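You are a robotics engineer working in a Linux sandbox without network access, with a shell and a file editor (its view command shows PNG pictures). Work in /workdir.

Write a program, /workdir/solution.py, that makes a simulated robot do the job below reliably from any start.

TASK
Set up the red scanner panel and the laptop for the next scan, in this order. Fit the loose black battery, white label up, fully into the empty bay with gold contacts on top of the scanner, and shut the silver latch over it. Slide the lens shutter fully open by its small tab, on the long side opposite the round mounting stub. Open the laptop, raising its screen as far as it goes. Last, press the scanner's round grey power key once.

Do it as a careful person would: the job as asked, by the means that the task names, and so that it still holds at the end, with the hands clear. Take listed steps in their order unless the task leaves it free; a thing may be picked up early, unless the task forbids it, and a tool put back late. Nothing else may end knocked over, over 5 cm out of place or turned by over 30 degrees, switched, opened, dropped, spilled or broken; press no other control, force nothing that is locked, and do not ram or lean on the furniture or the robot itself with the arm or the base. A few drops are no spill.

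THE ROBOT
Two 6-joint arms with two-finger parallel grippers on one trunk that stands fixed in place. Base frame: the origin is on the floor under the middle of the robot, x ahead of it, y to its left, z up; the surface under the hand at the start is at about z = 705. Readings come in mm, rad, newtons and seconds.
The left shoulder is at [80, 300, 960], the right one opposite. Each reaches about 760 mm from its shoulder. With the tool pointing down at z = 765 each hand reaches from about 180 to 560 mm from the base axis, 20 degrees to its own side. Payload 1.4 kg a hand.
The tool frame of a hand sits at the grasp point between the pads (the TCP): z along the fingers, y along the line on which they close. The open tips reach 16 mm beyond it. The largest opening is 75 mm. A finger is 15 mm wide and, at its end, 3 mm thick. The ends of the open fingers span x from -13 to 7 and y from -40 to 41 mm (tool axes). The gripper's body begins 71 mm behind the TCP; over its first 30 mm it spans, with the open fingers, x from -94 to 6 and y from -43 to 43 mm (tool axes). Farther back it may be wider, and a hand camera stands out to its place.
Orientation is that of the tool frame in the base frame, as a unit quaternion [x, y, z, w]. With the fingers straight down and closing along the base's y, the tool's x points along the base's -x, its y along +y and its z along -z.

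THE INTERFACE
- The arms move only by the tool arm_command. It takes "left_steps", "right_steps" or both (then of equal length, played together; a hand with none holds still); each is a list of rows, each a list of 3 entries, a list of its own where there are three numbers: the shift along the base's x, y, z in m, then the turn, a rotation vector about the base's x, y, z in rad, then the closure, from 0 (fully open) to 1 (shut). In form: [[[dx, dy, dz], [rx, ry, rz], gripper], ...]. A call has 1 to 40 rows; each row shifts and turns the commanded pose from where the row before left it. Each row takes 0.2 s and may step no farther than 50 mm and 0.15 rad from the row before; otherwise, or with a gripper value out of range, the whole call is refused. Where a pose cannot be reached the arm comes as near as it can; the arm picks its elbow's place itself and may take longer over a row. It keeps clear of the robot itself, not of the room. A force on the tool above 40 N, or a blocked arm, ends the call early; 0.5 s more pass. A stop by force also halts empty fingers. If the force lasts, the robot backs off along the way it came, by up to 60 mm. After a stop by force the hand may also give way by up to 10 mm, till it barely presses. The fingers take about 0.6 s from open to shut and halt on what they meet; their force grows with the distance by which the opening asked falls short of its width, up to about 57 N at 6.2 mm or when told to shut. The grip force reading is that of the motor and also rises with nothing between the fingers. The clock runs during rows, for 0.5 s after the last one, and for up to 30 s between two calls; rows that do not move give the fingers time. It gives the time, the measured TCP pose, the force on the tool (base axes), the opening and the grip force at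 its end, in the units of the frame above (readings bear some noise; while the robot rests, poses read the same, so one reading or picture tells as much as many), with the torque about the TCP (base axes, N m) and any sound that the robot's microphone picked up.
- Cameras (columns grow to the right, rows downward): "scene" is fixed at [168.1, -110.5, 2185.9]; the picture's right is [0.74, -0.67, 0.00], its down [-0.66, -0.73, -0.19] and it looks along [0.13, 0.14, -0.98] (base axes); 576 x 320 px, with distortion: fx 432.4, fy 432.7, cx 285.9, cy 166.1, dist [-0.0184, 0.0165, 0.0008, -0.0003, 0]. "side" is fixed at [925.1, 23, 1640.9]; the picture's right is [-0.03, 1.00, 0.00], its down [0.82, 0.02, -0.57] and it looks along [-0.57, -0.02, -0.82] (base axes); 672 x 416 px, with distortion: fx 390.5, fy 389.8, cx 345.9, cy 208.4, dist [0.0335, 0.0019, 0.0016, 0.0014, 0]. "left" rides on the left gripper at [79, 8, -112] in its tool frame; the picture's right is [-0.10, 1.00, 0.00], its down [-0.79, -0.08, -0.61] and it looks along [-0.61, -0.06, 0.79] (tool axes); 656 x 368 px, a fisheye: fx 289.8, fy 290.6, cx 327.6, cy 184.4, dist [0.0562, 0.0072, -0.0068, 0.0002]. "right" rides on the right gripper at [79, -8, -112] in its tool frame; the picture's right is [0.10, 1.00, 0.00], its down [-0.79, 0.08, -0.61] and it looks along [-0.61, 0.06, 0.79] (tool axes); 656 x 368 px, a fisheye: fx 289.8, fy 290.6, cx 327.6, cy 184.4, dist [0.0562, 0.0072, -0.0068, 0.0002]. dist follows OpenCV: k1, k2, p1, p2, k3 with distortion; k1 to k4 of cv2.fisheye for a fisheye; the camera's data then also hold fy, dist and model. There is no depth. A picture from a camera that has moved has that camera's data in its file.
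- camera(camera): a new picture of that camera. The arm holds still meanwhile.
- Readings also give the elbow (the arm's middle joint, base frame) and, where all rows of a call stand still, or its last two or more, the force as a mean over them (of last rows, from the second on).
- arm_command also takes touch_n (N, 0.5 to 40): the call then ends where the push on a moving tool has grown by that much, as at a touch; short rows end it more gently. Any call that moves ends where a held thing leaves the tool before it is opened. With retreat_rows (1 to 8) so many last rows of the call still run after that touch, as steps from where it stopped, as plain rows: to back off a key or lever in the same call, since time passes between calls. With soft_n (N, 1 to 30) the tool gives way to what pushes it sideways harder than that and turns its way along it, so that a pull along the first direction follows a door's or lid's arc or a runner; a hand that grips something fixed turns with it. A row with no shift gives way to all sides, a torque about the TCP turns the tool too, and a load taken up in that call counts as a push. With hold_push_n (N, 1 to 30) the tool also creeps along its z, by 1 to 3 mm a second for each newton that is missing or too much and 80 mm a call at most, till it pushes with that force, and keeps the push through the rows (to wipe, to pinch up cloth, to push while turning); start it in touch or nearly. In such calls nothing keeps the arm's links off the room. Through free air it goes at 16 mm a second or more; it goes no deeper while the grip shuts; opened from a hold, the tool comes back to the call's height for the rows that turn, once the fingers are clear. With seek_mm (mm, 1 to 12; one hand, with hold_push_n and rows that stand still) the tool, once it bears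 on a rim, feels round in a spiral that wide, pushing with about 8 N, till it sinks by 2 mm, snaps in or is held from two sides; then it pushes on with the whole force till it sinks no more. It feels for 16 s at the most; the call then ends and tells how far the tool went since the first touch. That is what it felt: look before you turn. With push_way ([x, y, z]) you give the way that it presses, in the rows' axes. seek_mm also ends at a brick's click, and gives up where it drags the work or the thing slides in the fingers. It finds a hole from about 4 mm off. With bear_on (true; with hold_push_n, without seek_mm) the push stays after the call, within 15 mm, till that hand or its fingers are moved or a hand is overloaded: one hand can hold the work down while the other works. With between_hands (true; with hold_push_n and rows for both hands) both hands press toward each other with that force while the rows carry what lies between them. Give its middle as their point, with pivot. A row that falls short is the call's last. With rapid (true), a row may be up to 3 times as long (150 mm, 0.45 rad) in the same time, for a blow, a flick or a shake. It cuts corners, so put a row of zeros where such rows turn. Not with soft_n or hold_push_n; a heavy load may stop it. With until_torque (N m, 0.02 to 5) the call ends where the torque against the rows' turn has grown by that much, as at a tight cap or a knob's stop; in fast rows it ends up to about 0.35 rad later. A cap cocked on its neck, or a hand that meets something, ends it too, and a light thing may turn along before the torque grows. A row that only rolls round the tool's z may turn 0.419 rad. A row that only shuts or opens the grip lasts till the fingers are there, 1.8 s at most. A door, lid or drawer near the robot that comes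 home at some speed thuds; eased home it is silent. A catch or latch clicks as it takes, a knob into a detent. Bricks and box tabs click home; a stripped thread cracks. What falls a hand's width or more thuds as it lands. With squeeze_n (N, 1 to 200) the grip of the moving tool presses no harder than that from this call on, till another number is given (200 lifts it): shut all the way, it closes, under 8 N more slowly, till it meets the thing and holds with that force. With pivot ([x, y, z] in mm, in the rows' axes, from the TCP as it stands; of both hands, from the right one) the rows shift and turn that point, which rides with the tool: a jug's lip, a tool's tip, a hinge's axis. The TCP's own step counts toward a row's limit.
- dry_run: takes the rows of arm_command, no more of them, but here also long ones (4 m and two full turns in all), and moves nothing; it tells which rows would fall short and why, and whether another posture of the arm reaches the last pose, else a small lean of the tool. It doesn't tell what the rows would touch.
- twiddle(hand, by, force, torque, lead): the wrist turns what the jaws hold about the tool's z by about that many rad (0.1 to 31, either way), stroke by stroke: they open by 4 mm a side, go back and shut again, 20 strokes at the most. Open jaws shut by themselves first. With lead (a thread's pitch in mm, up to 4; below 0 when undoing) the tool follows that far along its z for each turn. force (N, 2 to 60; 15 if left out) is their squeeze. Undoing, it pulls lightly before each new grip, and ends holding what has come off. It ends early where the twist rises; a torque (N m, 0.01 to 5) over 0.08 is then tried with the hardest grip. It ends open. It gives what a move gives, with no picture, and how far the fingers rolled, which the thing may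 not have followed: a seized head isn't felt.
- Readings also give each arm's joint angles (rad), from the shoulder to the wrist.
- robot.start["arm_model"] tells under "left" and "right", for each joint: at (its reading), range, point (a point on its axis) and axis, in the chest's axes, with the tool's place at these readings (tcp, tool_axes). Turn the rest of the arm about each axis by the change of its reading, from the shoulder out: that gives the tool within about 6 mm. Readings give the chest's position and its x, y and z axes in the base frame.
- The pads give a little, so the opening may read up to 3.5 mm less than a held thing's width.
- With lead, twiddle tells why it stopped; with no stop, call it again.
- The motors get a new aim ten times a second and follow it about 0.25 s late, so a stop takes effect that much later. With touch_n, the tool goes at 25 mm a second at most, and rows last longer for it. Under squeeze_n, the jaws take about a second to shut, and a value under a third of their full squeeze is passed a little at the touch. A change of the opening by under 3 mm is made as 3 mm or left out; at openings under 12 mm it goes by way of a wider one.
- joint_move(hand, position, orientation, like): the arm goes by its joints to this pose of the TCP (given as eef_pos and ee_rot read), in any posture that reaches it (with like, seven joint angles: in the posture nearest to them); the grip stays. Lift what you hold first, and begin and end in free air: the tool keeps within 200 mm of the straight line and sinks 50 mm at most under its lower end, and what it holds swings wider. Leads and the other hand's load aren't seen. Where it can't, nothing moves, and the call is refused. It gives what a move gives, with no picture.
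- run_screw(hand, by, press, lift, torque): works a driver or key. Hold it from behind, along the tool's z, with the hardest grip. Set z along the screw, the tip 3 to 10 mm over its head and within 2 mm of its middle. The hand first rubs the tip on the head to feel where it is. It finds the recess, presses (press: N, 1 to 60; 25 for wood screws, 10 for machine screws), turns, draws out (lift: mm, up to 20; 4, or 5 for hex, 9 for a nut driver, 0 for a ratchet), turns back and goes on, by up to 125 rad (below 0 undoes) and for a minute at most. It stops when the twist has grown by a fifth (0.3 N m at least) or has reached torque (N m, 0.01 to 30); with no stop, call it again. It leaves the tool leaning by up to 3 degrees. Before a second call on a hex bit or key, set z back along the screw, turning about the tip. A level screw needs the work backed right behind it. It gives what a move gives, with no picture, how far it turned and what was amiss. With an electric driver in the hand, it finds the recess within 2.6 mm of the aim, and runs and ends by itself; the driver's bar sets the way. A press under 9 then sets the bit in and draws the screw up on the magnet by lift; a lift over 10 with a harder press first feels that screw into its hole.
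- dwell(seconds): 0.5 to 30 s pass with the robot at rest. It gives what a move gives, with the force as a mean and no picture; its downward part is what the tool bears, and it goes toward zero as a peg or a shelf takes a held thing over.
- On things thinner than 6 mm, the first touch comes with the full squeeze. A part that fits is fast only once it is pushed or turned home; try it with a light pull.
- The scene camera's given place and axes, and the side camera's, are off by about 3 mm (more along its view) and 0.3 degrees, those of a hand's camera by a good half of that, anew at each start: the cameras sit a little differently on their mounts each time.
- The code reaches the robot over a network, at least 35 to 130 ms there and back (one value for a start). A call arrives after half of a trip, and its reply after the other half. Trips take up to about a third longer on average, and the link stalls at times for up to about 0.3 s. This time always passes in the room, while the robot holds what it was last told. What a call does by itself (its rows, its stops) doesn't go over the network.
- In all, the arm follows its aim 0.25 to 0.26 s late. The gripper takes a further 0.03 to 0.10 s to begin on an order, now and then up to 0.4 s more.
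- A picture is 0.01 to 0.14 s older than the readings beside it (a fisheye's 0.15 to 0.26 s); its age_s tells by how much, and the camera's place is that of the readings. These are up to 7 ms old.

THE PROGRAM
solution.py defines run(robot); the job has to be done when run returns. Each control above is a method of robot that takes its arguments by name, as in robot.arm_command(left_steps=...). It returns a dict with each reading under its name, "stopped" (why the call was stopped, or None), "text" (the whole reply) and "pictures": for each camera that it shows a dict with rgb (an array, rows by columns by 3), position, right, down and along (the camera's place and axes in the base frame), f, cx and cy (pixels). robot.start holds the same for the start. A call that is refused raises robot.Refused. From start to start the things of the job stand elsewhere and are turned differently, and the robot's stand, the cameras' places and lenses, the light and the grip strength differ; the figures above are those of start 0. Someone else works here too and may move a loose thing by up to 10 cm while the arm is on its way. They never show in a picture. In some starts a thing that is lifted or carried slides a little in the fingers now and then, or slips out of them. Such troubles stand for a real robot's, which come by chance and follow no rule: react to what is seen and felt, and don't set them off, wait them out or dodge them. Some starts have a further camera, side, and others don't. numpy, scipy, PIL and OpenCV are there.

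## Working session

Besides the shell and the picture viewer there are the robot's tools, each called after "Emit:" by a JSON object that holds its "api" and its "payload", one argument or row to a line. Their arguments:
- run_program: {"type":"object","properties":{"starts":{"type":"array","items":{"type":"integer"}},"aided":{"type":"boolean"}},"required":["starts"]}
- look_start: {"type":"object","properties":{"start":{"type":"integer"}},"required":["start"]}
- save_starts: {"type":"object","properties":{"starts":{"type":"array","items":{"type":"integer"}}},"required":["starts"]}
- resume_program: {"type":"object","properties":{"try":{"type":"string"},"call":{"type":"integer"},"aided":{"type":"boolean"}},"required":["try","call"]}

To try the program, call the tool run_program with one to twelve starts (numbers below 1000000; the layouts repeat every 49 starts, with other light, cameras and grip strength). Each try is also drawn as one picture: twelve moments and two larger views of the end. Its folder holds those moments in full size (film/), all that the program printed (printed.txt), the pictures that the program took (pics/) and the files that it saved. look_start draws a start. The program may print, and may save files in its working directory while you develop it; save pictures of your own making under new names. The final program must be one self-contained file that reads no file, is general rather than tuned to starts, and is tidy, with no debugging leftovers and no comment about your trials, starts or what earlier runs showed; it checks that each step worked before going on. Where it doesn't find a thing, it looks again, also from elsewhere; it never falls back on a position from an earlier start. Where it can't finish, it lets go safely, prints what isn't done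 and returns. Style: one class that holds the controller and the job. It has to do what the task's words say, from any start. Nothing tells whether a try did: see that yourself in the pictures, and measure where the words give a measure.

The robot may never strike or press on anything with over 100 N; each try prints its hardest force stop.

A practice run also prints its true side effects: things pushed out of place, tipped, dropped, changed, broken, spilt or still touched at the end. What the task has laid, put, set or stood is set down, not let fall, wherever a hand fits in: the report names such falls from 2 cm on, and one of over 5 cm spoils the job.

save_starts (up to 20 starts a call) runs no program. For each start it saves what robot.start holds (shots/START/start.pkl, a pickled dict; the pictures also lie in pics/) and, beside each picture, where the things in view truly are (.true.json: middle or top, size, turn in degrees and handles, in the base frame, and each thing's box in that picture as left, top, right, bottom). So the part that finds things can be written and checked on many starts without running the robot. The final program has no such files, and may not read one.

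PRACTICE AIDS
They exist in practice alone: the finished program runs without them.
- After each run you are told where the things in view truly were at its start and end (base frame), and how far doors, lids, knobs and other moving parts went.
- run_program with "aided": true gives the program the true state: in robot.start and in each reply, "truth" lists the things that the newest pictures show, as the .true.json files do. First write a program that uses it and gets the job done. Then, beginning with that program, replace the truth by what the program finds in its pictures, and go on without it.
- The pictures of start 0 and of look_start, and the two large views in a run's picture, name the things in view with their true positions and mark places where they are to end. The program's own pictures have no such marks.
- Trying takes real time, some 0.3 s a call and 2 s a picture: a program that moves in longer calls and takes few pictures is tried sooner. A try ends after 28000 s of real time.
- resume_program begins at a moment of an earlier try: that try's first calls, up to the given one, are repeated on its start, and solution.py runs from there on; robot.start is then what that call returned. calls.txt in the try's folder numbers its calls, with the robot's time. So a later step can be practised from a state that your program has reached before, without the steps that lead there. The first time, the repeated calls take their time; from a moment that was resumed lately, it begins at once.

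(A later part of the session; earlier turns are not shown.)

```bash
cd /workdir && cat src/30_filter.py; cat tools/dbg.py; cat exp/all.py; cat tools/lg
```

```text
class ScanSetup:
    """The controller of both arms and the job that it does."""

    def __init__(self, robot):
        self.robot = robot
        self.heard = ''
        self.take_readings(robot.start)
        self.fixed_cameras = [name for name in ('scene', 'side') if name in robot.start['pictures']]
        self.state = np.zeros(_ENDS[-1])
        self.spread = np.diag(np.concatenate(list(UNKNOWNS.values())) ** 2)
        self.state[SLOT['lid']] = 30 * DEG
        self.anchor = {}
        self.home = {}
        self.useless = []
        self.grasp_cost = GRASP_COST.copy()
        self.holder = 'room'
        self.battery_known = self.key_touched = False
        self.calibrated = set()
        self.lens = {}
        self.aim = {hand: self.read_joints(hand) for hand in SIDE}
        self.trail = {hand: np.zeros(6) for hand in SIDE}
        self.closure = {hand: 0.0 for hand in SIDE}
        self.last_seen = dict(self.aim)
        self.random = np.random.default_rng(0)

    # ------------------------------------------------------------------ what is known

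    def read_joints(self, hand):
        return self.read[hand]

    def take_readings(self, readings):
        """Keeps a reply, and the joint angles that agree best with both its angles and its tool poses."""
        self.readings, self.read = readings, {}
        for hand in SIDE:
            q = np.delete(np.array(readings[hand + '_joint angles'], float), 2)
            slopes, error = tip_slopes(hand, q), readings[hand + '_eef_pos'] - forward(hand, q)[:3, 3]
            self.read[hand] = q + slopes @ np.linalg.solve(slopes.T @ slopes + 300 ** 2 * np.eye(3), error)
        self.heard += str(readings.get('heard') or '')

    def arm_error(self, hand, state=None):
        state = self.state if state is None else state
        return state[..., SLOT[hand]] + state[..., SLOT[hand + ' play']]

    def joints(self, hand):
        """The joint angles as they truly are."""
        return self.read_joints(hand) + self.arm_error(hand)

    def tool(self, hand):
        return forward(hand, self.joints(hand))

    def width(self, hand):
        return self.readings[hand + '_width']

    def value(self, name):
        return self.state[SLOT[name]][0]

    def frames(self, state=None):
        """The frames of the hands and of all things found so far."""
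        state = self.state if state is None else state
        frames = {hand: forward(hand, self.read_joints(hand) + self.arm_error(hand, state)) for hand in SIDE}
        frames['room'] = np.eye(4)
        for name in ('scanner', 'laptop', 'battery'):
            if name in self.anchor:
                parent = frames[self.holder if name == 'battery' else 'room']
                frames[name] = parent @ self.anchor[name] @ twist(state[..., SLOT[name]])
        latch, shutter, lid = (state[..., SLOT[name].start] for name in ('latch', 'shutter', 'lid'))
        if 'scanner' in frames:
            frames['latch'] = frames['scanner'] @ LATCH_PIVOT @ turn('z', latch)
            frames['shutter'] = frames['scanner'] @ shift(y=shutter)
        if 'laptop' in frames:
            frames['lid'] = frames['laptop'] @ HINGE @ turn('x', -lid)
        return frames

    def frame(self, name):
        return self.frames()[name]

    def assume(self, name, value, spread):
        """Sets a part of the state anew, with the given uncertainty."""
        slot = SLOT[name]
        self.state[slot] = value
        self.spread[slot, :] = self.spread[:, slot] = 0
        self.spread[slot, slot] = np.diag(np.atleast_1d(spread) ** 2.0)

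    def place(self, name, pose, spread, holder='room'):
        """Takes a thing to be at the pose; the battery may ride on a hand or on the scanner."""
        if name == 'battery':
            self.holder = holder
        self.anchor[name] = inverse(self.frame(holder)) @ pose
        self.assume(name, 0, spread)

    @contextmanager
    def supposing(self, name, pose):
        """Takes a thing to be at the pose for the time of a plan."""
        anchor = self.anchor[name]
        self.anchor[name] = pose @ inverse(twist(self.state[SLOT[name]]))
        yield
        self.anchor[name] = anchor

    def riders(self, name):
        """The frames that move with a thing."""
        return RIDERS[name] + ('battery',) * (self.holder == name)

    def doubt(self, name, spread):
        """Makes a part of the state less certain."""
        self.spread[SLOT[name], SLOT[name]] += np.diag(np.atleast_1d(spread) ** 2.0)

    # ------------------------------------------------------------------------- seeing

    def look(self, camera):
        """Takes a picture and prepares it: its colour planes and where the robot does not hide it."""
        view = dict(self.robot.camera(camera=camera)['pictures'][camera], name=camera)
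        given = at(view['position'])
        given[:3, :3] = Rotation.from_matrix(np.array([view['right'], view['down'], view['along']]).T).as_matrix()
        if camera not in self.lens:
            self.lens[camera] = inverse(forward(camera, self.read_joints(camera))) @ given if camera in SIDE else given
        for hand in SIDE:
            slot, moved = SLOT[hand + ' play'], np.abs(self.read_joints(hand) - self.last_seen[hand]).sum()
            kept = np.exp(-moved / 0.8 - 0.02)
            self.state[slot] *= kept
            self.spread[slot, :] *= kept
            self.spread[:, slot] *= kept
            self.doubt(hand + ' play', PLAY * np.sqrt(1 - kept ** 2))
            self.last_seen[hand] = self.read_joints(hand)
        view['planes'] = colour_planes(view['rgb'])
        view['free'] = self.free_pixels(view)
        return view

    def camera_frame(self, view, state=None, frames=None):
        state = self.state if state is None else state
        parent = (frames or self.frames(state))[view['name'] if view['name'] in SIDE else 'room']
        return parent @ self.lens[view['name']] @ twist(state[..., SLOT[view['name'] + ' mount']])

    def free_pixels(self, view):
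        """1 where the picture is not covered by the robot's arms or by the lens's dark corners."""
        hidden = np.zeros(view['rgb'].shape[:2], np.uint8)
        to_camera = inverse(self.camera_frame(view))
        for hand in SIDE:
            frames = arm_frames(hand, self.joints(hand))
            if hand == view['name']:
                half = self.width(hand) / 2
                blocks = [[[x, side * (half + y), z] for z, back, thick in pair for x in (7, back) for y in (0, thick)]
                          for pair in zip(FINGER, FINGER[1:]) for side in (1, -1)]
                blocks += [np.column_stack(grid((7, -60), (y, y + 8), (-63, -110))) for y in range(-48, 48, 8)]
                for block in blocks:
                    corners = project(view, carry(to_camera @ frames[-1], block))
                    cv2.fillConvexPoly(hidden, cv2.convexHull(np.int32(np.round(corners))), 1)
            else:
                balls = np.vstack([finger_balls(self.width(hand)), HAND_BALLS])
                balls[:, :3] = carry(frames[-1], balls[:, :3])
                balls = np.vstack([balls, np.column_stack([link_centres(frames), LINK_RADII])])
                centres = carry(to_camera, balls[:, :3])
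                for pixel, centre, radius in zip(project(view, centres), centres, balls[:, 3] + 10):
                    if centre[2] > radius:
                        cv2.circle(hidden, np.int32(np.round(pixel)).tolist(),
                                   int(view['f'] * radius / norm(centre)), 1, -1)
        rows, columns = np.indices(hidden.shape)
        if view['model'] == 'fisheye':
            hidden[np.hypot(columns - view['cx'], rows - view['cy']) > 1.125 * view['f']] = 1
        hidden[[0, -1]] = hidden[:, [0, -1]] = 1
        size = 11 if view['name'] in SIDE else 5
        return np.float32(1 - cv2.dilate(hidden, np.ones((size, size), np.uint8)))

    def in_sight(self, eye, points, frames, ignore=()):
        """Whether no known thing stands between the eye and each point."""
        clear = np.ones(np.broadcast(eye, points).shape[:-1], bool)
        for part, name, low, high in PARTS:
            if name in frames and name not in ignore:
                inside = inverse(frames[name])
                clear &= ~box_crossed(carry(inside, eye), carry(inside, points), low, high)
        return clear

    def edge_pixels(self, view, edges, state, offset=0):
        frames = self.frames(state)
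        to_camera = inverse(self.camera_frame(view, state, frames))
        points, local = edges['point'] + offset, np.zeros(state.shape[:-1] + (len(edges), 3))
        for name in set(edges['frame']):
            mine = edges['frame'] == name
            local[..., mine, :] = carry(to_camera @ frames[name], points[mine])
        return project(view, local)

    def visible_edges(self, view, edges, state):
        """Those of the edges that the picture should show, their pixels, normals and pixels per mm."""
        frames = self.frames(state)
        eye = self.camera_frame(view, state, frames)[:3, 3]
        points, towards = np.zeros((2, len(edges), 3))
        for name in set(edges['frame']):
            mine = edges['frame'] == name
            points[mine] = carry(frames[name], edges['point'][mine])
            towards[mine] = carry(inverse(frames[name]), eye) - edges['point'][mine]
        pixels = self.edge_pixels(view, edges, state)
        along = unit(self.edge_pixels(view, edges, state, 0.3 * edges['along']) - pixels)
        normals = along[:, ::-1] * [1, -1]
        bounding = edges['from'] < 0
        outside = self.edge_pixels(view, edges, state, 0.3 * (edges['out'] + edges['face'] * bounding[:, None]))
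        outward = ((outside - pixels) * normals).sum(1)
        seen = (((unit(towards) * edges['face']).sum(1) > 0.06 * ~bounding) & (sample(view['free'], pixels) > 0.9)
                & ((towards * edges['out']).sum(1) * edges['from'] >= 0) & self.in_sight(eye, points, frames))
        return edges[seen], pixels[seen], (normals * np.sign(outward)[:, None])[seen], view['f'] / norm(towards[seen])

    def match(self, view, *names):
        """Fits the state to the named edges in a picture: (share of them found, their number, state, spread)."""
        model = np.concatenate([EDGES[name] for name in names])
        values, axes = np.linalg.eigh(self.spread)
        root = (axes * np.sqrt(np.maximum(values, 0)))[:, values > 1e-14]
        step, size = np.zeros(root.shape[1]), root.shape[1]
        for widest in (40, 24, 12, 6, 3.5, 2.5, 2.5):
            state = self.state + root @ step
            edges, pixels, normals, scale = self.visible_edges(view, model, state)
            if len(edges) < 8:
                return 0.0, 0, self.state, self.spread
            moved = self.edge_pixels(view, edges, state + 1e-3 * root.T)
            slope = ((moved - pixels) * normals).sum(2).T / 1e-3
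            reach = np.minimum(widest, 3 * norm(slope) + 2.5)
            offset, contrast = find_edges(view, edges['colour'], pixels, normals, reach)
            found, wanted, miss = contrast > 0.035, offset + slope @ step, offset
            for _ in range(6):
                weight = found / (0.8 + 0.6 * scale) ** 2 / (1 + (miss / np.maximum(reach / 4, 0.8)) ** 2)
                stiffness = np.eye(size) + slope.T @ (slope * weight[:, None])
                step = np.linalg.solve(stiffness, slope.T @ (weight * wanted))
                miss = wanted - slope @ step
        good = found & (np.abs(miss) < 1.2 + 0.3 * scale)
        share = good.mean() if step @ step < 60 else 0.0
        return share, int(good.sum()), self.state + root @ step, root @ np.linalg.solve(stiffness, root.T)

    def correct(self, view, *names, share=0.6, least=14):
        """Corrects the state by the named edges if the picture shows them about where they are expected."""
        found, count, state, spread = self.match(view, *names)
        if found < share or count < least:
            return False
        self.state, self.spread = state, spread
        return True

    def scan(self, view, name, values, spread, *edges):
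        """Tries the values for a moving part and keeps the one whose edges fit best; False if none fits."""
        before, fits = (self.state.copy(), self.spread.copy()), []
        for value in values:
            self.assume(name, value, spread)
            fits.append(self.match(view, *edges))
            self.state, self.spread = before[0].copy(), before[1].copy()
        share, count, state, spread = max(fits, key=lambda fit: fit[0] * fit[1])
        if share < 0.75 or count < 30:
            return False
        self.state, self.spread = state, spread
        return True

    def measure(self, view, name, values):
        """Sets a metal part, which may look light or dark, to the value at which its edges stand out most."""
        scores = []
        for value in values:
            self.assume(name, value, values[1] - values[0])
            _, pixels, normals, _ = self.visible_edges(view, EDGES[name], self.state)
            sides = pixels + normals * np.array([-1.3, 1.3])[:, None, None]
            light, red = (sample(view['planes'][colour], sides) for colour in (LIGHT, RED))
            contrast = np.hypot(np.diff(light, axis=0), np.diff(red, axis=0)) / (light.sum(0) + 0.2)
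            scores.append(np.minimum(contrast, 0.25).sum() / (len(pixels) + 5))
        self.assume(name, values[np.argmax(scores)], values[1] - values[0])
        return self.value(name)

    def search(self, view, marks, centre, radius, step, yaws, floor, count):
        """The poses within radius of centre at which a thing's marks agree best with the picture, with their scores."""
        pad = int(max(norm(m[:, :2]).max() for m in marks.values()) / step) + 2
        size = 2 * int(radius / step) + 1
        axis = (np.arange(size + 2 * pad) - size // 2 - pad) * step
        xs, ys = np.meshgrid(centre[0] + axis, centre[1] + axis, indexing='ij')
        camera = self.camera_frame(view)
        score = np.zeros((len(yaws), size, size), np.float32)
        for colour, points in marks.items():
            layers, blur = {}, 0.35 * step * view['f'] / norm(camera[:3, 3] - [*centre, floor])
            plane = cv2.GaussianBlur(view['planes'][colour], (0, 0), blur)
            for z in set(points[:, 2]):
                world = np.stack([xs, ys, np.full_like(xs, floor + z)], -1).reshape(-1, 3)
                pixels = project(view, carry(inverse(camera), world))
                free = (sample(view['free'], pixels) > 0.9) & self.in_sight(camera[:3, 3], world, {'room': np.eye(4)})
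                seen = sample(plane, pixels) * free
                layers[z] = np.float32(np.stack([free, seen, seen ** 2]).reshape((3,) + xs.shape))
            for k, yaw in enumerate(yaws):
                sums = np.zeros((2, 3, size, size), np.float32)
                cells = np.int32(np.round(carry(turn('z', yaw), points[:, :3])[:, :2] / step)) + pad
                for (i, j), (z, much) in zip(cells, points[:, 2:]):
                    sums[int(much)] += layers[z][:, i:i + size, j:j + size]
                total = sums.sum(0)
                number = total[0] + 1e-3
                means = sums[:, 1] / (sums[:, 0] + 1e-3)
                variance = np.maximum(total[2] / number - (total[1] / number) ** 2, 0)
                agreement = (means[1] - means[0]) * np.sqrt(sums[0, 0] * sums[1, 0] / (variance + 0.04 ** 2)) / number
                score[k] += agreement * np.minimum(number / (0.7 * len(points)), 1) / len(marks)
        best = []
        for _ in range(count):
            k, i, j = np.unravel_index(score.argmax(), score.shape)
            best.append((float(score[k, i, j]), shift(xs[i + pad, 0], ys[0, j + pad], floor) @ turn('z', yaws[k])))
            near = 6
            score[np.abs(wrap(yaws - yaws[k])) < 35 * DEG, max(i - near, 0):i + near, max(j - near, 0):j + near] = -1
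        return best


import pickle, time
class Dbg(ScanSetup):
    def __init__(s, robot):
        s.views = []; s.T = []; s.t0 = time.time()
        if 'scene' not in robot.start['pictures']: robot.start['pictures']['scene'] = None
        s.truth = {}
        class Tap:
            def __getattr__(_, k): return getattr(robot, k)
            def camera(_, **kw):
                r = robot.camera(**kw)
                s.truth.update({t['name']: t for t in r.get('truth') or []}); return r
        super().__init__(Tap())
    def look(s, camera):
        v = super().look(camera)
        s.views.append(dict(pic={k: x for k, x in v.items() if k not in ('planes', 'free')}, **s.snapshot()))
        return v
    def snapshot(s):
        d = {k: x for k, x in s.__dict__.items() if k not in ('robot', 'views', 'T', 't0')}
        d['readings'] = {k: x for k, x in s.readings.items() if k not in ('pictures', 'truth', 'arm_model')}
        return pickle.loads(pickle.dumps(d))
    def correct(s, view, *names, **kw):
        m = s.match(view, *names); ok = super().correct(view, *names, **kw)
        print('  see', len(s.views) - 1, view['name'], names, '%.2f' % m[0], m[1], ok)
        return ok
    def play(s, hand, *a, **kw):
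        ok = super().play(hand, *a, **kw)
        s.T.append((hand, s.readings['t'], s.aim[hand].copy(), s.read[hand].copy(), s.readings[hand + '_ft_force'], s.readings[hand + '_ft_torque'], s.width(hand)))
        extra = [l for l in s.readings['text'].split('\n') if l.split(':')[0] not in s.readings and l.strip()]
        if extra or not ok: print('  !!', hand, s.readings['t'], s.readings['stopped'], ' | '.join(extra)[:300])
        return ok
    def take_readings(s, r):
        if r.get('heard'): print('  HEARD', r['t'], r['heard'])
        super().take_readings(r)
    def show(s, hand, pose=None, tag=''):
        r = s.readings; o = '%s %s t%.0f' % (tag, hand[0], r['t'])
        if pose is not None: o += ' err %s %s' % (np.round((s.tool(hand) - pose)[:3, 3], 1), np.round(rotation_between(pose, s.tool(hand)) / DEG, 1))
        print(o, 'F', r[hand + '_ft_force'], 'w', r[hand + '_width'], r[hand + '_finger_force'])
    def rel(s, a, b):
        D = inverse(a) @ b
        return np.round(np.r_[D[:3, 3], Rotation.from_matrix(D[:3, :3]).as_rotvec() / DEG], 1)
    def dump(s):
        s.views.append(dict(pic=None, **s.snapshot())); pickle.dump(s.views, open('views.pkl', 'wb')); pickle.dump(s.T, open('calls.pkl', 'wb'))
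    def note(s, tag, see=True, hand=None, pose=None):
        if see is None: return print(tag, 't%.0f' % s.readings['t'])
        if hand: return s.show(hand, pose, tag)
        if see: s.see_held(s.holder); s.show(s.holder)
        print(tag, 'in bay', s.rel(s.frame('scanner') @ BAY, s.frame('battery')))
    def pick(s, hand, index):
        grasp = GRASPS[index]; print('pick', hand, 'pitch %.0f' % (np.arcsin(-grasp[2, 0]) / DEG), grasp[:3, 3].round(0), 'battery at', s.rel(np.eye(4), s.frame('battery'))); return super().pick(hand, index)
    def set_down(s, hand, pose):
        print('set down at', s.rel(s.frame('scanner'), pose)); return super().set_down(hand, pose)
    def scan(s, view, name, *a):
        ok = super().scan(view, name, *a); m = s.match(view, *a[2:]); T = s.truth
        print('  scan', name, ok, '%.2f %d' % m[:2], 'value %.1f' % (s.value(name) / (1 if name == 'shutter' else DEG)))
        if name == 'lid': print('       laptop', s.rel(np.eye(4), s.frame('laptop') @ shift(-30.3, -137.65))[[0, 1, 5]], *(('TRUE', T['laptop lid']['now'], T['laptop']['centre'][:2], T['laptop']['yaw'], T['laptop']['tilt']) if 'laptop lid' in T else ()))
        return ok
    def detect(s, view, name, *a, **kw):
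        ok = super().detect(view, name, *a, **kw)
        if name != 'battery' or not ok: print('  detect', view['name'], name, ok)
        return ok
def guarded(robot, job):
    j = Dbg(robot)
    try: job(j)
    except Exception:
        import traceback, sys; traceback.print_exc(file=sys.stdout)
    j.dump(); print('\n' * 2500)
def resumed(robot, run, t, job):
    """goes on from the state kept with the last picture at robot time t"""
    V = pickle.load(open(f'/workdir/runs/{run}/views.pkl', 'rb'))
    d = [d for d in V if abs(d['readings']['t'] - t) < 0.06][0]
    robot.start['pictures'] = {'scene': None}
    j = Dbg(robot); truth = j.truth
    j.__dict__.update({k: x for k, x in d.items() if k != 'pic'}); j.truth = truth
    try: job(j)
    except Exception:
        import traceback, sys; traceback.print_exc(file=sys.stdout)
    j.dump(); print('\n' * 2500)
def run(robot): guarded(robot, job)
def job(j):
    j.do_job()
    for c in j.fixed_cameras: j.look(c)
#!/bin/bash
# short log of runs: lg 019_start3 ...
for r in "$@"; do /workdir/tools/pr $r 400 | grep -v "^push\|  see .*True$\|in bay\|^key\|^       laptop\|detect scene .* True\|HEARD\|^DONE find\|scan lid True\|^lid by\|^set down" | sed 's/stopped in row [0-9]* ([a-z]* hand): //; s/the force on the tool passed its limit at/F/; s/ (the readings.*//; s/; the commanded.*//; s/\.\([] ]\)/\1/g; s/  */ /g; s/hold \(\[ *[^ ]* [^ ]*\)[^]]*\]/\1]/; s/battery at.*//' | cut -c1-${W:-130} | awk '{if ($0 ~ /^(DONE|latch|shutter|pick|display| !!| see| detect| scan)/) printf "%s; ", $0; else printf "\n%s; ", $0} END {print ""}'; done
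```

```bash
cd /workdir && ls runs | tail -20; tools/lg 028_start125 | cut -c1-300 | tail -70
```

```text
024_start0
025_start0
026_start10
026_start18
026_start27
026_start34
026_start47
026_start5
027_start108
027_start66
027_start67
027_start76
027_start78
027_start96
028_start115
028_start125
028_start127
028_start132
028_start134
028_start145

/workdir/runs/028_start125; pick right pitch 40 [ 0 -20 28] ;  see 10 right ('scanner',) 0.47 21 False; 
drag scanner right [-105 0] load [-14.3 3 5.9] to [-199.9 86.5 0 0 0 -22.8] t41; 
dragged [-194.1 79 0.4 0.4 -0.2 -23.6]; from home [-194.1 79 0.4 0.4 -0.2 -23.6] t110; pick right pitch 20 [ 0 0 29] ; DONE fit the battery t145; latch 92 t178; DONE shut the latch t178; shutter 31.5 t205; shutter 31.0 t235; shutter 34.5 t260; DONE open the shutter t260; 
lid 30.1 laptop [478.1 268.1 704.7 0 0 2.5] t262; 
stroke right [30 94] [-186 -242 -6.5 17.3 99.6 142.5] t262;  !! right 279.6 the arm was blocked (hand on something outside);  !! right 285.1 the arm was blocked (hand on something outside);  !! right 292.9 the arm was blocked (hand on something outside);  !! right 297.4 the arm was blocked (hand on 
lid 30.9 laptop [477.9 268.1 704.9 0 0 2.5] t306; 
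stroke right [31 94] [-186 -242 -6.5 17.4 98.6 143.3] t306;  !! right 322.8 the arm was blocked (hand on something outside);  !! right 328.4 the arm was blocked (hand on something outside);  !! right 335.9 the arm was blocked (hand on something outside);  !! right 341.4 the arm was blocked (hand on 
lid 32.4 laptop [477.9 268.2 705 0 0 2.5] t348; 
stroke right [32 95] [-186 -242 -6.5 17.4 96.8 144.7] t348;  !! right 363.6 the arm was blocked (hand on something outside);  !! right 369.0 the arm was blocked (hand on something outside);  !! right 373.5 the arm was blocked (hand on something outside);  !! right 381.0 the arm was blocked (hand on 
lid 32.8 laptop [477.9 268.2 705.2 0 0 2.5] t388; 
stroke right [33 95] [-186 -242 -6.5 17.5 96.4 145 ] t388;  !! right 403.0 the arm was blocked (hand on something outside);  !! right 408.6 the arm was blocked (hand on something outside);  !! right 415.3 the arm was blocked (hand on something outside);  !! right 419.8 the arm was blocked (hand on s
lid 33.3 laptop [477.9 268.3 705.3 0 0 2.5] t427; 
stroke right [33 98] [-186 -242 -6.2 -66.6 -7.3 3.1] t427;  !! right 440.4 the arm was blocked (hand on something outside);  !! right 445.9 the arm was blocked (hand on something outside);  !! right 450.4 the arm was blocked (hand on something outside);  !! right 458.4 the arm was blocked (hand on s
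lid 33.7 laptop [477.9 268.2 705.4 0 0 2.5] t464; 
stroke right [34 98] [-186 -242 -6.2 -66.2 -7.3 3.1] t464;  !! right 478.9 the arm was blocked (hand on something outside);  !! right 485.2 the arm was blocked (hand on something outside);  !! right 493.0 the arm was blocked (hand on something outside);  !! right 497.5 the arm was blocked (hand on s
lid 34.0 laptop [478 268.2 705.5 0 0 2.5] t503; 
stroke right [34 98] [-186 -242 -6.2 -65.9 -7.3 3.1] t503;  !! right 517.3 the arm was blocked (hand on something outside);  !! right 524.8 the arm was blocked (hand on something outside);  !! right 530.4 the arm was blocked (hand on something outside);  !! right 535.9 the arm was blocked (hand on s
lid 34.4 laptop [478 268.3 705.6 0 0 2.5] t541; 
stroke right [34 98] [-186 -242 -6.2 -65.5 -7.3 3.1] t541;  !! right 557.1 the arm was blocked (hand on something outside);  !! right 561.6 the arm was blocked (hand on something outside);  !! right 566.2 the arm was blocked (hand on something outside);  !! right 570.7 the arm was blocked (hand on s
lid 34.6 laptop [478.1 268.3 705.7 0 0 2.5] t576; 
stroke right [35 99] [-186 -242 -6.2 -65.3 -7.3 3.1] t576;  !! right 591.9 the arm was blocked (hand on something outside);  !! right 597.5 the arm was blocked (hand on something outside);  !! right 603.0 the arm was blocked (hand on something outside);  !! right 607.6 the arm was blocked (hand on s
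drag scanner right [-132.8 7.9] load [14.7 -1.8 0 ] to [214.8 1.4 0 0 0 14.8] t610; 
Mishap: the right arm finds no free way; 
drag scanner right [-132.8 7.9] load [14.7 -1.8 0 ] to [214.8 1.4 0 0 0 14.8] t619; 
Mishap: the right arm finds no free way; 
drag scanner right [-132.8 7.9] load [14.7 -1.8 0 ] to [214.8 1.4 0 0 0 14.8] t619; 
dragged [195 32.4 0.7 0.4 -0 26 ]; from home [-4.4 30.6 -0.4 0.3 0.1 2.5] t676; 
Mishap: no hand can get a view; 
Mishap: no hand can get a view; 
Mishap: no hand can get a view; 
Not done: open the laptop, press the power key, open the shutter; 
```

```bash
cd /workdir && tools/pr 028_start125 250 | grep -n "stroke right \[30" -A32; echo; tools/pr 028_start127 200 | grep "^stroke" -A28 | head -60; grep -n "blocked" -B3 -A1 runs/028_start125/calls.txt | head -40 | cut -c1-250
```

```text
126:stroke right [30. 94.] [-186.  -242.    -6.5   17.3   99.6  142.5] t262
127-push 5/3 of 270 5.1 N soft 6.6 w 0.0 r t274 err [ 0.7 -1.3  0.9] [ 0.5 -0.3  0.1] F [-1.0, -4.9, -1.8] w 0.0 38.5
128-push 5/15 of 270 4.8 N soft 6.8 w 0.0 r t275 err [0.5 1.2 0.2] [-1.   1.  -0.5] F [-0.4, -6.7, -6.5] w 0.0 38.3
129-push 7/8 of 270 7.8 N soft 6.8 w 0.0 r t277 err [ 0.5  0.8 -0.2] [-0.8  0.8 -0.4] F [0.6, -7.6, -8.4] w 0.0 38.7
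130-push 7/11 of 270 7.9 N soft 6.8 w 0.0 r t278 err [ 0.6  0.9 -0.4] [-0.9  0.7 -0.5] F [0.0, -8.3, -5.1] w 0.0 38.3
131-  !! right 279.6 stopped in row 2 (right hand): the arm was blocked (hand on something outside); the commanded pose is now the measured one 
132-push 0/10 of 270 10.0 N soft 7.2 w 0.0 r t280 err [ 0.5  2.4 -3.6] [-2.7  1.5 -0.8] F [-0.2, 0.1, 0.9] w 0.0 38.3
133-  !! right 285.1 stopped in row 2 (right hand): the arm was blocked (hand on something outside); the commanded pose is now the measured one 
134-push 0/3 of 270 8.0 N soft 7.2 w 0.0 r t285 err [ 2.5  2.6 -3.3] [-2.2  0.9 -1.3] F [0.8, -0.2, -0.5] w 0.0 38.7
135-push 8/3 of 270 6.4 N soft 6.8 w 0.0 r t289 err [ 2.   0.9 -0.9] [-0.3 -0.1 -0.9] F [0.2, -4.0, -4.8] w 0.0 37.9
136-push 8/22 of 270 5.7 N soft 6.9 w 0.0 r t290 err [ 1.9  2.4 -0.9] [-1.2  1.  -0.8] F [-0.5, -7.6, -8.4] w 0.0 38.0
137-  !! right 292.9 stopped in row 1 (right hand): the arm was blocked (hand on something outside); the commanded pose is now the measured one 
138-push 0/11 of 270 9.2 N soft 7.2 w 0.0 r t293 err [ 2.1  5.4 -3.3] [-2.4  1.1 -1.3] F [0.7, -1.2, -0.3] w 0.0 38.8
139-  !! right 297.4 stopped in row 2 (right hand): the arm was blocked (hand on something outside); the commanded pose is now the measured one 
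140-push 0/3 of 270 7.4 N soft 7.2 w 0.0 r t297 err [ 3.6  5.3 -2.3] [-2.1  0.8 -1.6] F [0.2, -0.5, 0.4] w 0.0 38.4
141-  see 39 scene ('laptop',) 1.00 31 True
142-  see 39 side ('laptop',) 1.00 35 True
143-lid by tip 30.0 t298
144-  see 42 scene ('laptop',) 0.98 42 True
145-  see 42 side ('laptop',) 1.00 35 True
146-  scan lid True 1.00 62 value 30.9
147-       laptop [477.9 268.1   2.5]
148-lid 30.9 laptop [477.9 268.1 704.9   0.    0.    2.5] t306
149-stroke right [31. 94.] [-186.  -242.    -6.5   17.4   98.6  143.3] t306
150-push 5/3 of 268 5.1 N soft 6.5 w 0.0 r t317 err [-1.3 -0.5  0.6] [ 0.5 -0.3  0.2] F [1.2, -3.8, -6.5] w 0.0 38.2
151-push 6/15 of 268 4.8 N soft 6.8 w 0.0 r t318 err [-1.1  1.7 -1.2] [-1.2  1.  -0.5] F [-1.2, -6.3, -6.0] w 0.0 38.4
152-push 7/9 of 268 7.6 N soft 6.8 w 0.0 r t320 err [-0.9  1.3 -0.9] [-1.1  0.8 -0.5] F [-0.7, -5.2, -7.9] w 0.0 38.2
153-push 7/10 of 268 9.4 N soft 6.8 w 0.0 r t321 err [-0.7  1.6 -0.2] [-1.   0.6 -0.5] F [-2.4, -8.2, -6.7] w 0.0 38.8
154-  !! right 322.8 stopped in row 2 (right hand): the arm was blocked (hand on something outside); the commanded pose is now the measured one 
155-push 0/10 of 268 11.4 N soft 7.2 w 0.0 r t323 err [-1.4  4.8 -2.6] [-2.6  1.1 -0.8] F [-0.5, -0.5, 1.6] w 0.0 38.7
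156-  !! right 328.4 stopped in row 2 (right hand): the arm was blocked (hand on something outside); the commanded pose is now the measured one 
157-push 1/3 of 268 9.1 N soft 7.0 w 0.0 r t328 err [-0.4  4.4 -2.2] [-1.9  0.6 -0.7] F [0.1, -0.6, 0.5] w 0.0 38.6
158-push 11/4 of 268 7.3 N soft 6.5 w 0.0 r t333 err [-0.1  1.3 -0.4] [ 0.3 -0.5 -0.2] F [-0.4, -3.7, -7.4] w 0.0 38.3

stroke right [30. 94.] [-186.  -242.    -6.5   16.7   99.9  142.5] t248
push 3/3 of 271 5.1 N soft 6.7 w 0.0 r t259 err [-0.2 -0.7  0.8] [ 0.4 -0.3  0.1] F [-1.3, -5.8, -5.1] w 0.0 28.9
push 4/9 of 271 5.1 N soft 6.8 w 0.0 r t260 err [-0.1  0.9 -0.8] [-0.4  0.4 -0.1] F [0.2, -5.4, -7.0] w 0.0 28.9
push 5/7 of 271 7.4 N soft 6.8 w 0.0 r t262 err [-0.3  0.8 -0.7] [-0.4  0.3 -0.1] F [-0.5, -6.0, -5.9] w 0.0 29.0
push 6/8 of 271 9.2 N soft 6.8 w 0.0 r t262 err [ 0.   1.  -0.5] [-0.3  0.1 -0.2] F [1.0, -5.3, -9.4] w 0.0 29.2
push 10/9 of 271 11.0 N soft 6.7 w 0.0 r t264 err [-0.1  0.5 -0.9] [ 0.1 -0.2 -0.2] F [-1.6, -9.9, -6.5] w 0.0 29.4
push 20/18 of 271 10.8 N soft 6.4 w 0.0 r t265 err [ 0.1  0.8 -0.6] [ 0.5 -0.5 -0.2] F [1.0, -6.1, -10.7] w 0.0 29.1
push 37/34 of 271 10.5 N soft 6.1 w 0.0 r t266 err [-0.  -0.1 -0.6] [ 0.7 -0.7 -0. ] F [0.3, -8.0, -10.2] w 0.0 29.2
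push 52/51 of 271 10.0 N soft 5.8 w 0.0 r t267 err [-0.3  0.1  0.3] [ 0.5 -0.6 -0. ] F [1.0, -7.9, -9.2] w 0.0 28.8
push 67/66 of 271 9.8 N soft 5.4 w 0.0 r t268 err [-0.7 -0.3 -0.6] [ 0.4 -0.8 -0.2] F [-0.3, -7.7, -8.8] w 0.0 29.2
push 78/81 of 271 9.6 N soft 5.3 w 0.0 r t269 err [-1.6  2.4 -2.2] [-0.3 -0.1 -0.3] F [-0.4, -7.3, -9.0] w 0.0 28.9
push 92/92 of 271 10.2 N soft 4.9 w 0.0 r t270 err [-1.7  1.8 -2.4] [-0.4 -0.2 -0.1] F [0.8, -6.7, -8.9] w 0.0 29.0
push 109/106 of 271 10.2 N soft 4.4 w 0.0 r t272 err [-3.2  0.5 -1.3] [ 0.2 -0.4  0.1] F [-1.2, -7.8, -5.2] w 0.0 28.6
push 125/123 of 271 9.5 N soft 4.0 w 0.0 r t273 err [-3.5 -0.1 -0.8] [-0.1 -0.2  0.1] F [-3.1, -10.5, -1.9] w 0.0 29.4
push 140/139 of 271 9.0 N soft 3.5 w 0.0 r t274 err [-4.  -0.1  0.4] [ 0.2 -0.3  0.2] F [-2.2, -10.4, -3.7] w 0.0 28.9
push 156/154 of 271 8.7 N soft 3.1 w 0.0 r t276 err [-4.2 -0.2  0.5] [ 0.2 -0.5  0.5] F [-4.1, -13.7, -2.4] w 0.0 28.6
push 172/170 of 271 8.1 N soft 2.7 w 0.0 r t277 err [-4.4 -0.7  0.5] [ 0.1 -0.1  0.6] F [-2.5, -12.1, -2.6] w 0.0 28.7
push 187/186 of 271 7.4 N soft 2.4 w 0.0 r t278 err [-4.4 -0.9  0.4] [-0.1  0.   0.4] F [-3.0, -12.0, -0.4] w 0.0 29.1
push 202/201 of 271 6.9 N soft 2.1 w 0.0 r t279 err [-4.8 -0.7  0.7] [-0.2  0.1  0.5] F [-4.3, -12.2, -1.9] w 0.0 28.9
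push 216/216 of 271 6.5 N soft 1.8 w 0.0 r t280 err [-5.2  0.   1.2] [-0.2 -0.1  0.6] F [-3.6, -12.0, -1.0] w 0.0 29.1
push 231/230 of 271 6.5 N soft 1.5 w 0.0 r t282 err [-5.5  0.3  0.9] [-0.2  0.1  0.6] F [-4.0, -12.7, -0.9] w 0.0 29.6
push 246/245 of 271 5.8 N soft 1.3 w 0.0 r t283 err [-6.4 -0.4  1.2] [0.1 0.1 0.6] F [-3.8, -14.3, -1.4] w 0.0 29.3
push 261/260 of 271 5.1 N soft 1.2 w 0.0 r t284 err [-6.5 -0.1  0.7] [0.1 0.  0.9] F [-4.1, -13.2, -0.1] w 0.0 28.6
push 264/264 of 271 4.2 N soft 1.2 w 0.0 r t285 err [-6.5 -0.2  0.4] [-0.5  0.4  1. ] F [-4.2, -12.1, 0.2] w 0.0 29.2
push 268/267 of 271 4.2 N soft 1.1 w 0.0 r t286 err [-6.5 -0.9  0.2] [-0.4  0.3  1. ] F [-5.0, -12.5, -0.7] w 0.0 29.2
push 271/271 of 271 3.3 N soft 1.1 w 0.0 r t287 err [-6.  -1.2  0.4] [-0.2  0.2  1.2] F [-3.8, -10.5, 0.2] w 0.0 29.2
  see 45 scene ('laptop',) 1.00 41 True
  see 45 side ('laptop',) 1.00 17 False
lid by tip 93.8 t288
--
stroke left [ 92. 133.] [-124.  -242.    -5.3  -18.2  -34.5 -172.8] t293
push 4/3 of 171 2.8 N soft 1.9 w 0.0 l t306 err [-0.7  0.2  2.1] [ 0.6 -0.4 -0.2] F [3.7, -6.0, 0.0] w 0.0 36.6
push 9/12 of 171 2.3 N soft 1.8 w 0.0 l t307 err [-0.9  0.2  1.7] [ 0.6  0.3 -0.5] F [2.0, -6.0, 1.1] w 0.0 36.5
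push 19/19 of 171 3.9 N soft 1.7 w 0.0 l t309 err [-1.3  0.4  0.8] [ 0.8  0.2 -0.3] F [3.2, -5.8, 0.2] w 0.0 36.3
push 33/33 of 171 3.9 N soft 1.6 w 0.0 l t310 err [-1.5 -0.1  0.3] [ 0.5  0.5 -0.1] F [1.9, -6.2, 0.8] w 0.0 36.3
push 47/47 of 171 3.9 N soft 1.5 w 0.0 l t311 err [-2.1  0.  -0.3] [0.3 0.5 0. ] F [3.8, -5.3, 0.3] w 0.0 36.4
push 61/61 of 171 3.9 N soft 1.4 w 0.0 l t312 err [-2.2 -1.  -1.3] [ 0.3  1.  -0.1] F [2.5, -4.3, 0.3] w 0.0 36.9
push 75/75 of 171 3.9 N soft 1.4 w 0.0 l t313 err [-2.5 -0.4 -2.1] [ 0.4  1.1 -0. ] F [3.5, -5.1, -1.0] w 0.0 36.2
push 90/89 of 171 3.9 N soft 1.4 w 0.0 l t314 err [-2.7 -1.3 -2.5] [ 0.   1.  -0.2] F [2.4, -3.8, 0.6] w 0.0 36.1
push 104/104 of 171 3.2 N soft 1.5 w 0.0 l t316 err [-2.5 -0.8 -1.6] [-0.1  0.9 -0.3] F [-0.1, -3.6, 1.0] w 0.0 36.8
push 120/118 of 171 3.2 N soft 1.5 w 0.0 l t317 err [-2.6 -1.9 -2. ] [ 0.1  0.9 -0.1] F [-1.9, -2.8, 0.0] w 0.0 36.4
push 134/134 of 171 1.9 N soft 1.6 w 0.0 l t318 err [-2.  -1.  -2.1] [-0.3  1.2 -0.2] F [-0.7, -3.4, 2.6] w 0.0 36.4
push 147/148 of 171 1.9 N soft 1.8 w 0.0 l t320 err [-2.2 -1.1 -2.2] [ 0.1  0.8 -0.1] F [0.2, -2.4, 2.8] w 0.0 36.7
push 154/161 of 171 2.5 N soft 1.8 w 0.0 l t321 err [-2.1 -2.2 -2. ] [ 0.9  1.6 -0.4] F [-2.1, -9.6, 5.6] w 0.0 36.1
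push 156/161 of 171 6.3 N soft 1.9 w 0.0 l t322 err [-2.4 -1.7 -2.4] [ 0.6  1.1 -0.3] F [-2.1, -9.1, 6.6] w 0.0 36.6
push 158/160 of 171 9.0 N soft 1.9 w 0.0 l t323 err [-2.6 -1.7 -2.6] [ 0.3  1.1 -0.1] F [-1.4, -8.4, 6.5] w 0.0 37.4
push 161/161 of 171 10.0 N soft 1.9 w 0.0 l t324 err [-2.4 -1.9 -1.9] [0.1 0.8 0. ] F [0.8, -8.2, 7.9] w 0.0 36.3
push 164/164 of 171 10.0 N soft 1.9 w 0.0 l t325 err [-2.5 -1.8 -2.2] [ 0.1  0.7 -0. ] F [1.2, -7.6, 7.1] w 0.0 36.4
push 167/167 of 171 10.0 N soft 2.0 w 0.0 l t326 err [-2.5 -2.1 -2.2] [ 0.2  1.  -0.3] F [-0.9, -7.8, 7.1] w 0.0 36.3
push 170/170 of 171 10.0 N soft 2.0 w 0.0 l t327 err [-2.3 -1.6 -2.4] [ 0.4  1.  -0.1] F [0.2, -8.7, 7.9] w 0.0 36.2
  see 50 scene ('laptop',) 0.97 60 True
  see 50 side ('laptop',) 0.92 54 True
lid by tip 132.8 t328
  see 53 scene ('laptop',) 1.00 48 True
  see 53 side ('laptop',) 0.76 47 True
  scan lid True 0.85 35 value 128.3
       laptop [481.7 269.2   2.2]
lid 128.3 laptop [481.7 269.2 704.6   0.   -0.    2.2] t334
DONE open the laptop t334
```

```bash
cd /workdir; cat tools/pr; ls exp
```

```text
#!/bin/bash
# prints a run's log without blank lines; default: the newest run
d=${1:+/workdir/runs/$1}; d=${d:-$(ls -dt /workdir/runs/* | head -1)}; echo $d; grep -v '^$' $d/printed.txt | cut -c1-${2:-200}
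all.py
e1.py
e10.py
e11.py
e12.py
e13.py
e2.py
e3.py
e4.py
e5.py
e6.py
e7.py
e8.py
e9.py
```

```bash
cd /workdir && tools/pr 028_start134 200 | grep -n "DONE open the laptop" -A60 | head -80; grep -n "" runs/028_start134/calls.txt | tail -75 | cut -c1-160 | head -60
```

```text
129:DONE open the laptop t211
130-  see 35 right ('scanner',) 1.00 69 True
131-  see 36 right ('scanner',) 1.00 50 True
132-key r t224 err [ 1.  -0.5 10.8] [ 0.2  0.1 -0.3] F [0.2, -0.6, 1.5] w 0.0 40.2
133-  HEARD 226.1 click
134-key r t226 err [-6.8 -2.   9.1] [-1.5  2.   0.1] F [2.0, 0.8, -4.2] w 0.0 40.7
135-  see 37 right ('scanner',) 0.99 98 True
136-display 72 [-0.    0.02  0.24] t229
137-  see 38 right ('scanner',) 0.96 95 True
138-display 71 [0.   0.   0.01] t231
139-  see 39 right ('scanner',) 1.00 70 True
140-  see 40 right ('scanner',) 1.00 50 True
141-key r t239 err [ 0.3 -0.6  7.2] [-0.2 -0.   0. ] F [0.0, 0.2, -1.3] w 0.0 40.3
142-  HEARD 241.5 click
143-key r t242 err [-7.6 -2.9 10.9] [-0.8  2.4  0.1] F [-0.8, -0.6, -3.3] w 0.0 40.7
144-  see 41 right ('scanner',) 1.00 100 True
145-display 72 [-0.    0.01  0.19] t245
146-  see 42 right ('scanner',) 0.97 97 True
147-display 72 [0.   0.   0.01] t247
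148-  see 43 right ('scanner',) 1.00 69 True
149-  see 44 right ('scanner',) 1.00 49 True
150-key r t254 err [ 0.1  0.5 10.6] [-0.1  0.2  0.3] F [-9.1, -3.6, 1.8] w 0.0 39.9
151-  HEARD 255.9 click
152-key r t256 err [-4.3 -2.1 12.7] [-1.   2.  -0.3] F [-4.3, -0.7, -2.0] w 0.0 40.3
153-  see 45 right ('scanner',) 1.00 103 True
154-display 72 [0.11 0.13 0.27] t259
155-DONE press the power key t259
156-All is done.
133:133 169.4 s arm_command
134:134 174.2 s arm_command
135:135 174.3 s camera
136:136 176.3 s arm_command
137:137 180.1 s arm_command
138:138 181.1 s arm_command
139:139 182.7 s arm_command
140:140 183.7 s arm_command
141:141 184.7 s arm_command
142:142 185.7 s arm_command
143:143 186.8 s arm_command
144:144 188.0 s arm_command
145:145 189.2 s arm_command
146:146 190.4 s arm_command
147:147 191.6 s arm_command
148:148 192.8 s arm_command
149:149 194.2 s arm_command
150:150 195.5 s arm_command
151:151 196.7 s arm_command
152:152 197.9 s arm_command
153:153 199.1 s arm_command
154:154 200.1 s arm_command
155:155 201.1 s arm_command
156:156 202.1 s arm_command
157:157 203.1 s arm_command
158:158 204.1 s arm_command
159:159 205.1 s arm_command
160:160 205.1 s camera
161:161 205.2 s camera
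162:162 206.5 s arm_command
163:163 210.8 s arm_command
164:164 210.9 s camera
165:165 211.0 s camera
166:166 211.1 s camera
167:167 213.9 s arm_command
168:168 219.1 s arm_command
169:169 219.1 s camera
170:170 220.6 s arm_command
171:171 221.6 s arm_command
172:172 222.6 s arm_command
173:173 222.6 s camera
174:174 223.9 s arm_command
175:175 226.1 s arm_command
176:176 227.5 s arm_command
177:177 229.3 s arm_command
178:178 229.4 s camera
179:179 231.3 s arm_command
180:180 231.4 s camera
181:181 233.9 s arm_command
182:182 234.0 s camera
183:183 235.4 s arm_command
184:184 235.5 s camera
185:185 236.8 s arm_command
186:186 237.7 s arm_command
187:187 238.9 s arm_command
188:188 241.5 s arm_command
189:189 242.9 s arm_command
190:190 244.7 s arm_command
191:191 244.8 s camera
192:192 246.7 s arm_command
```

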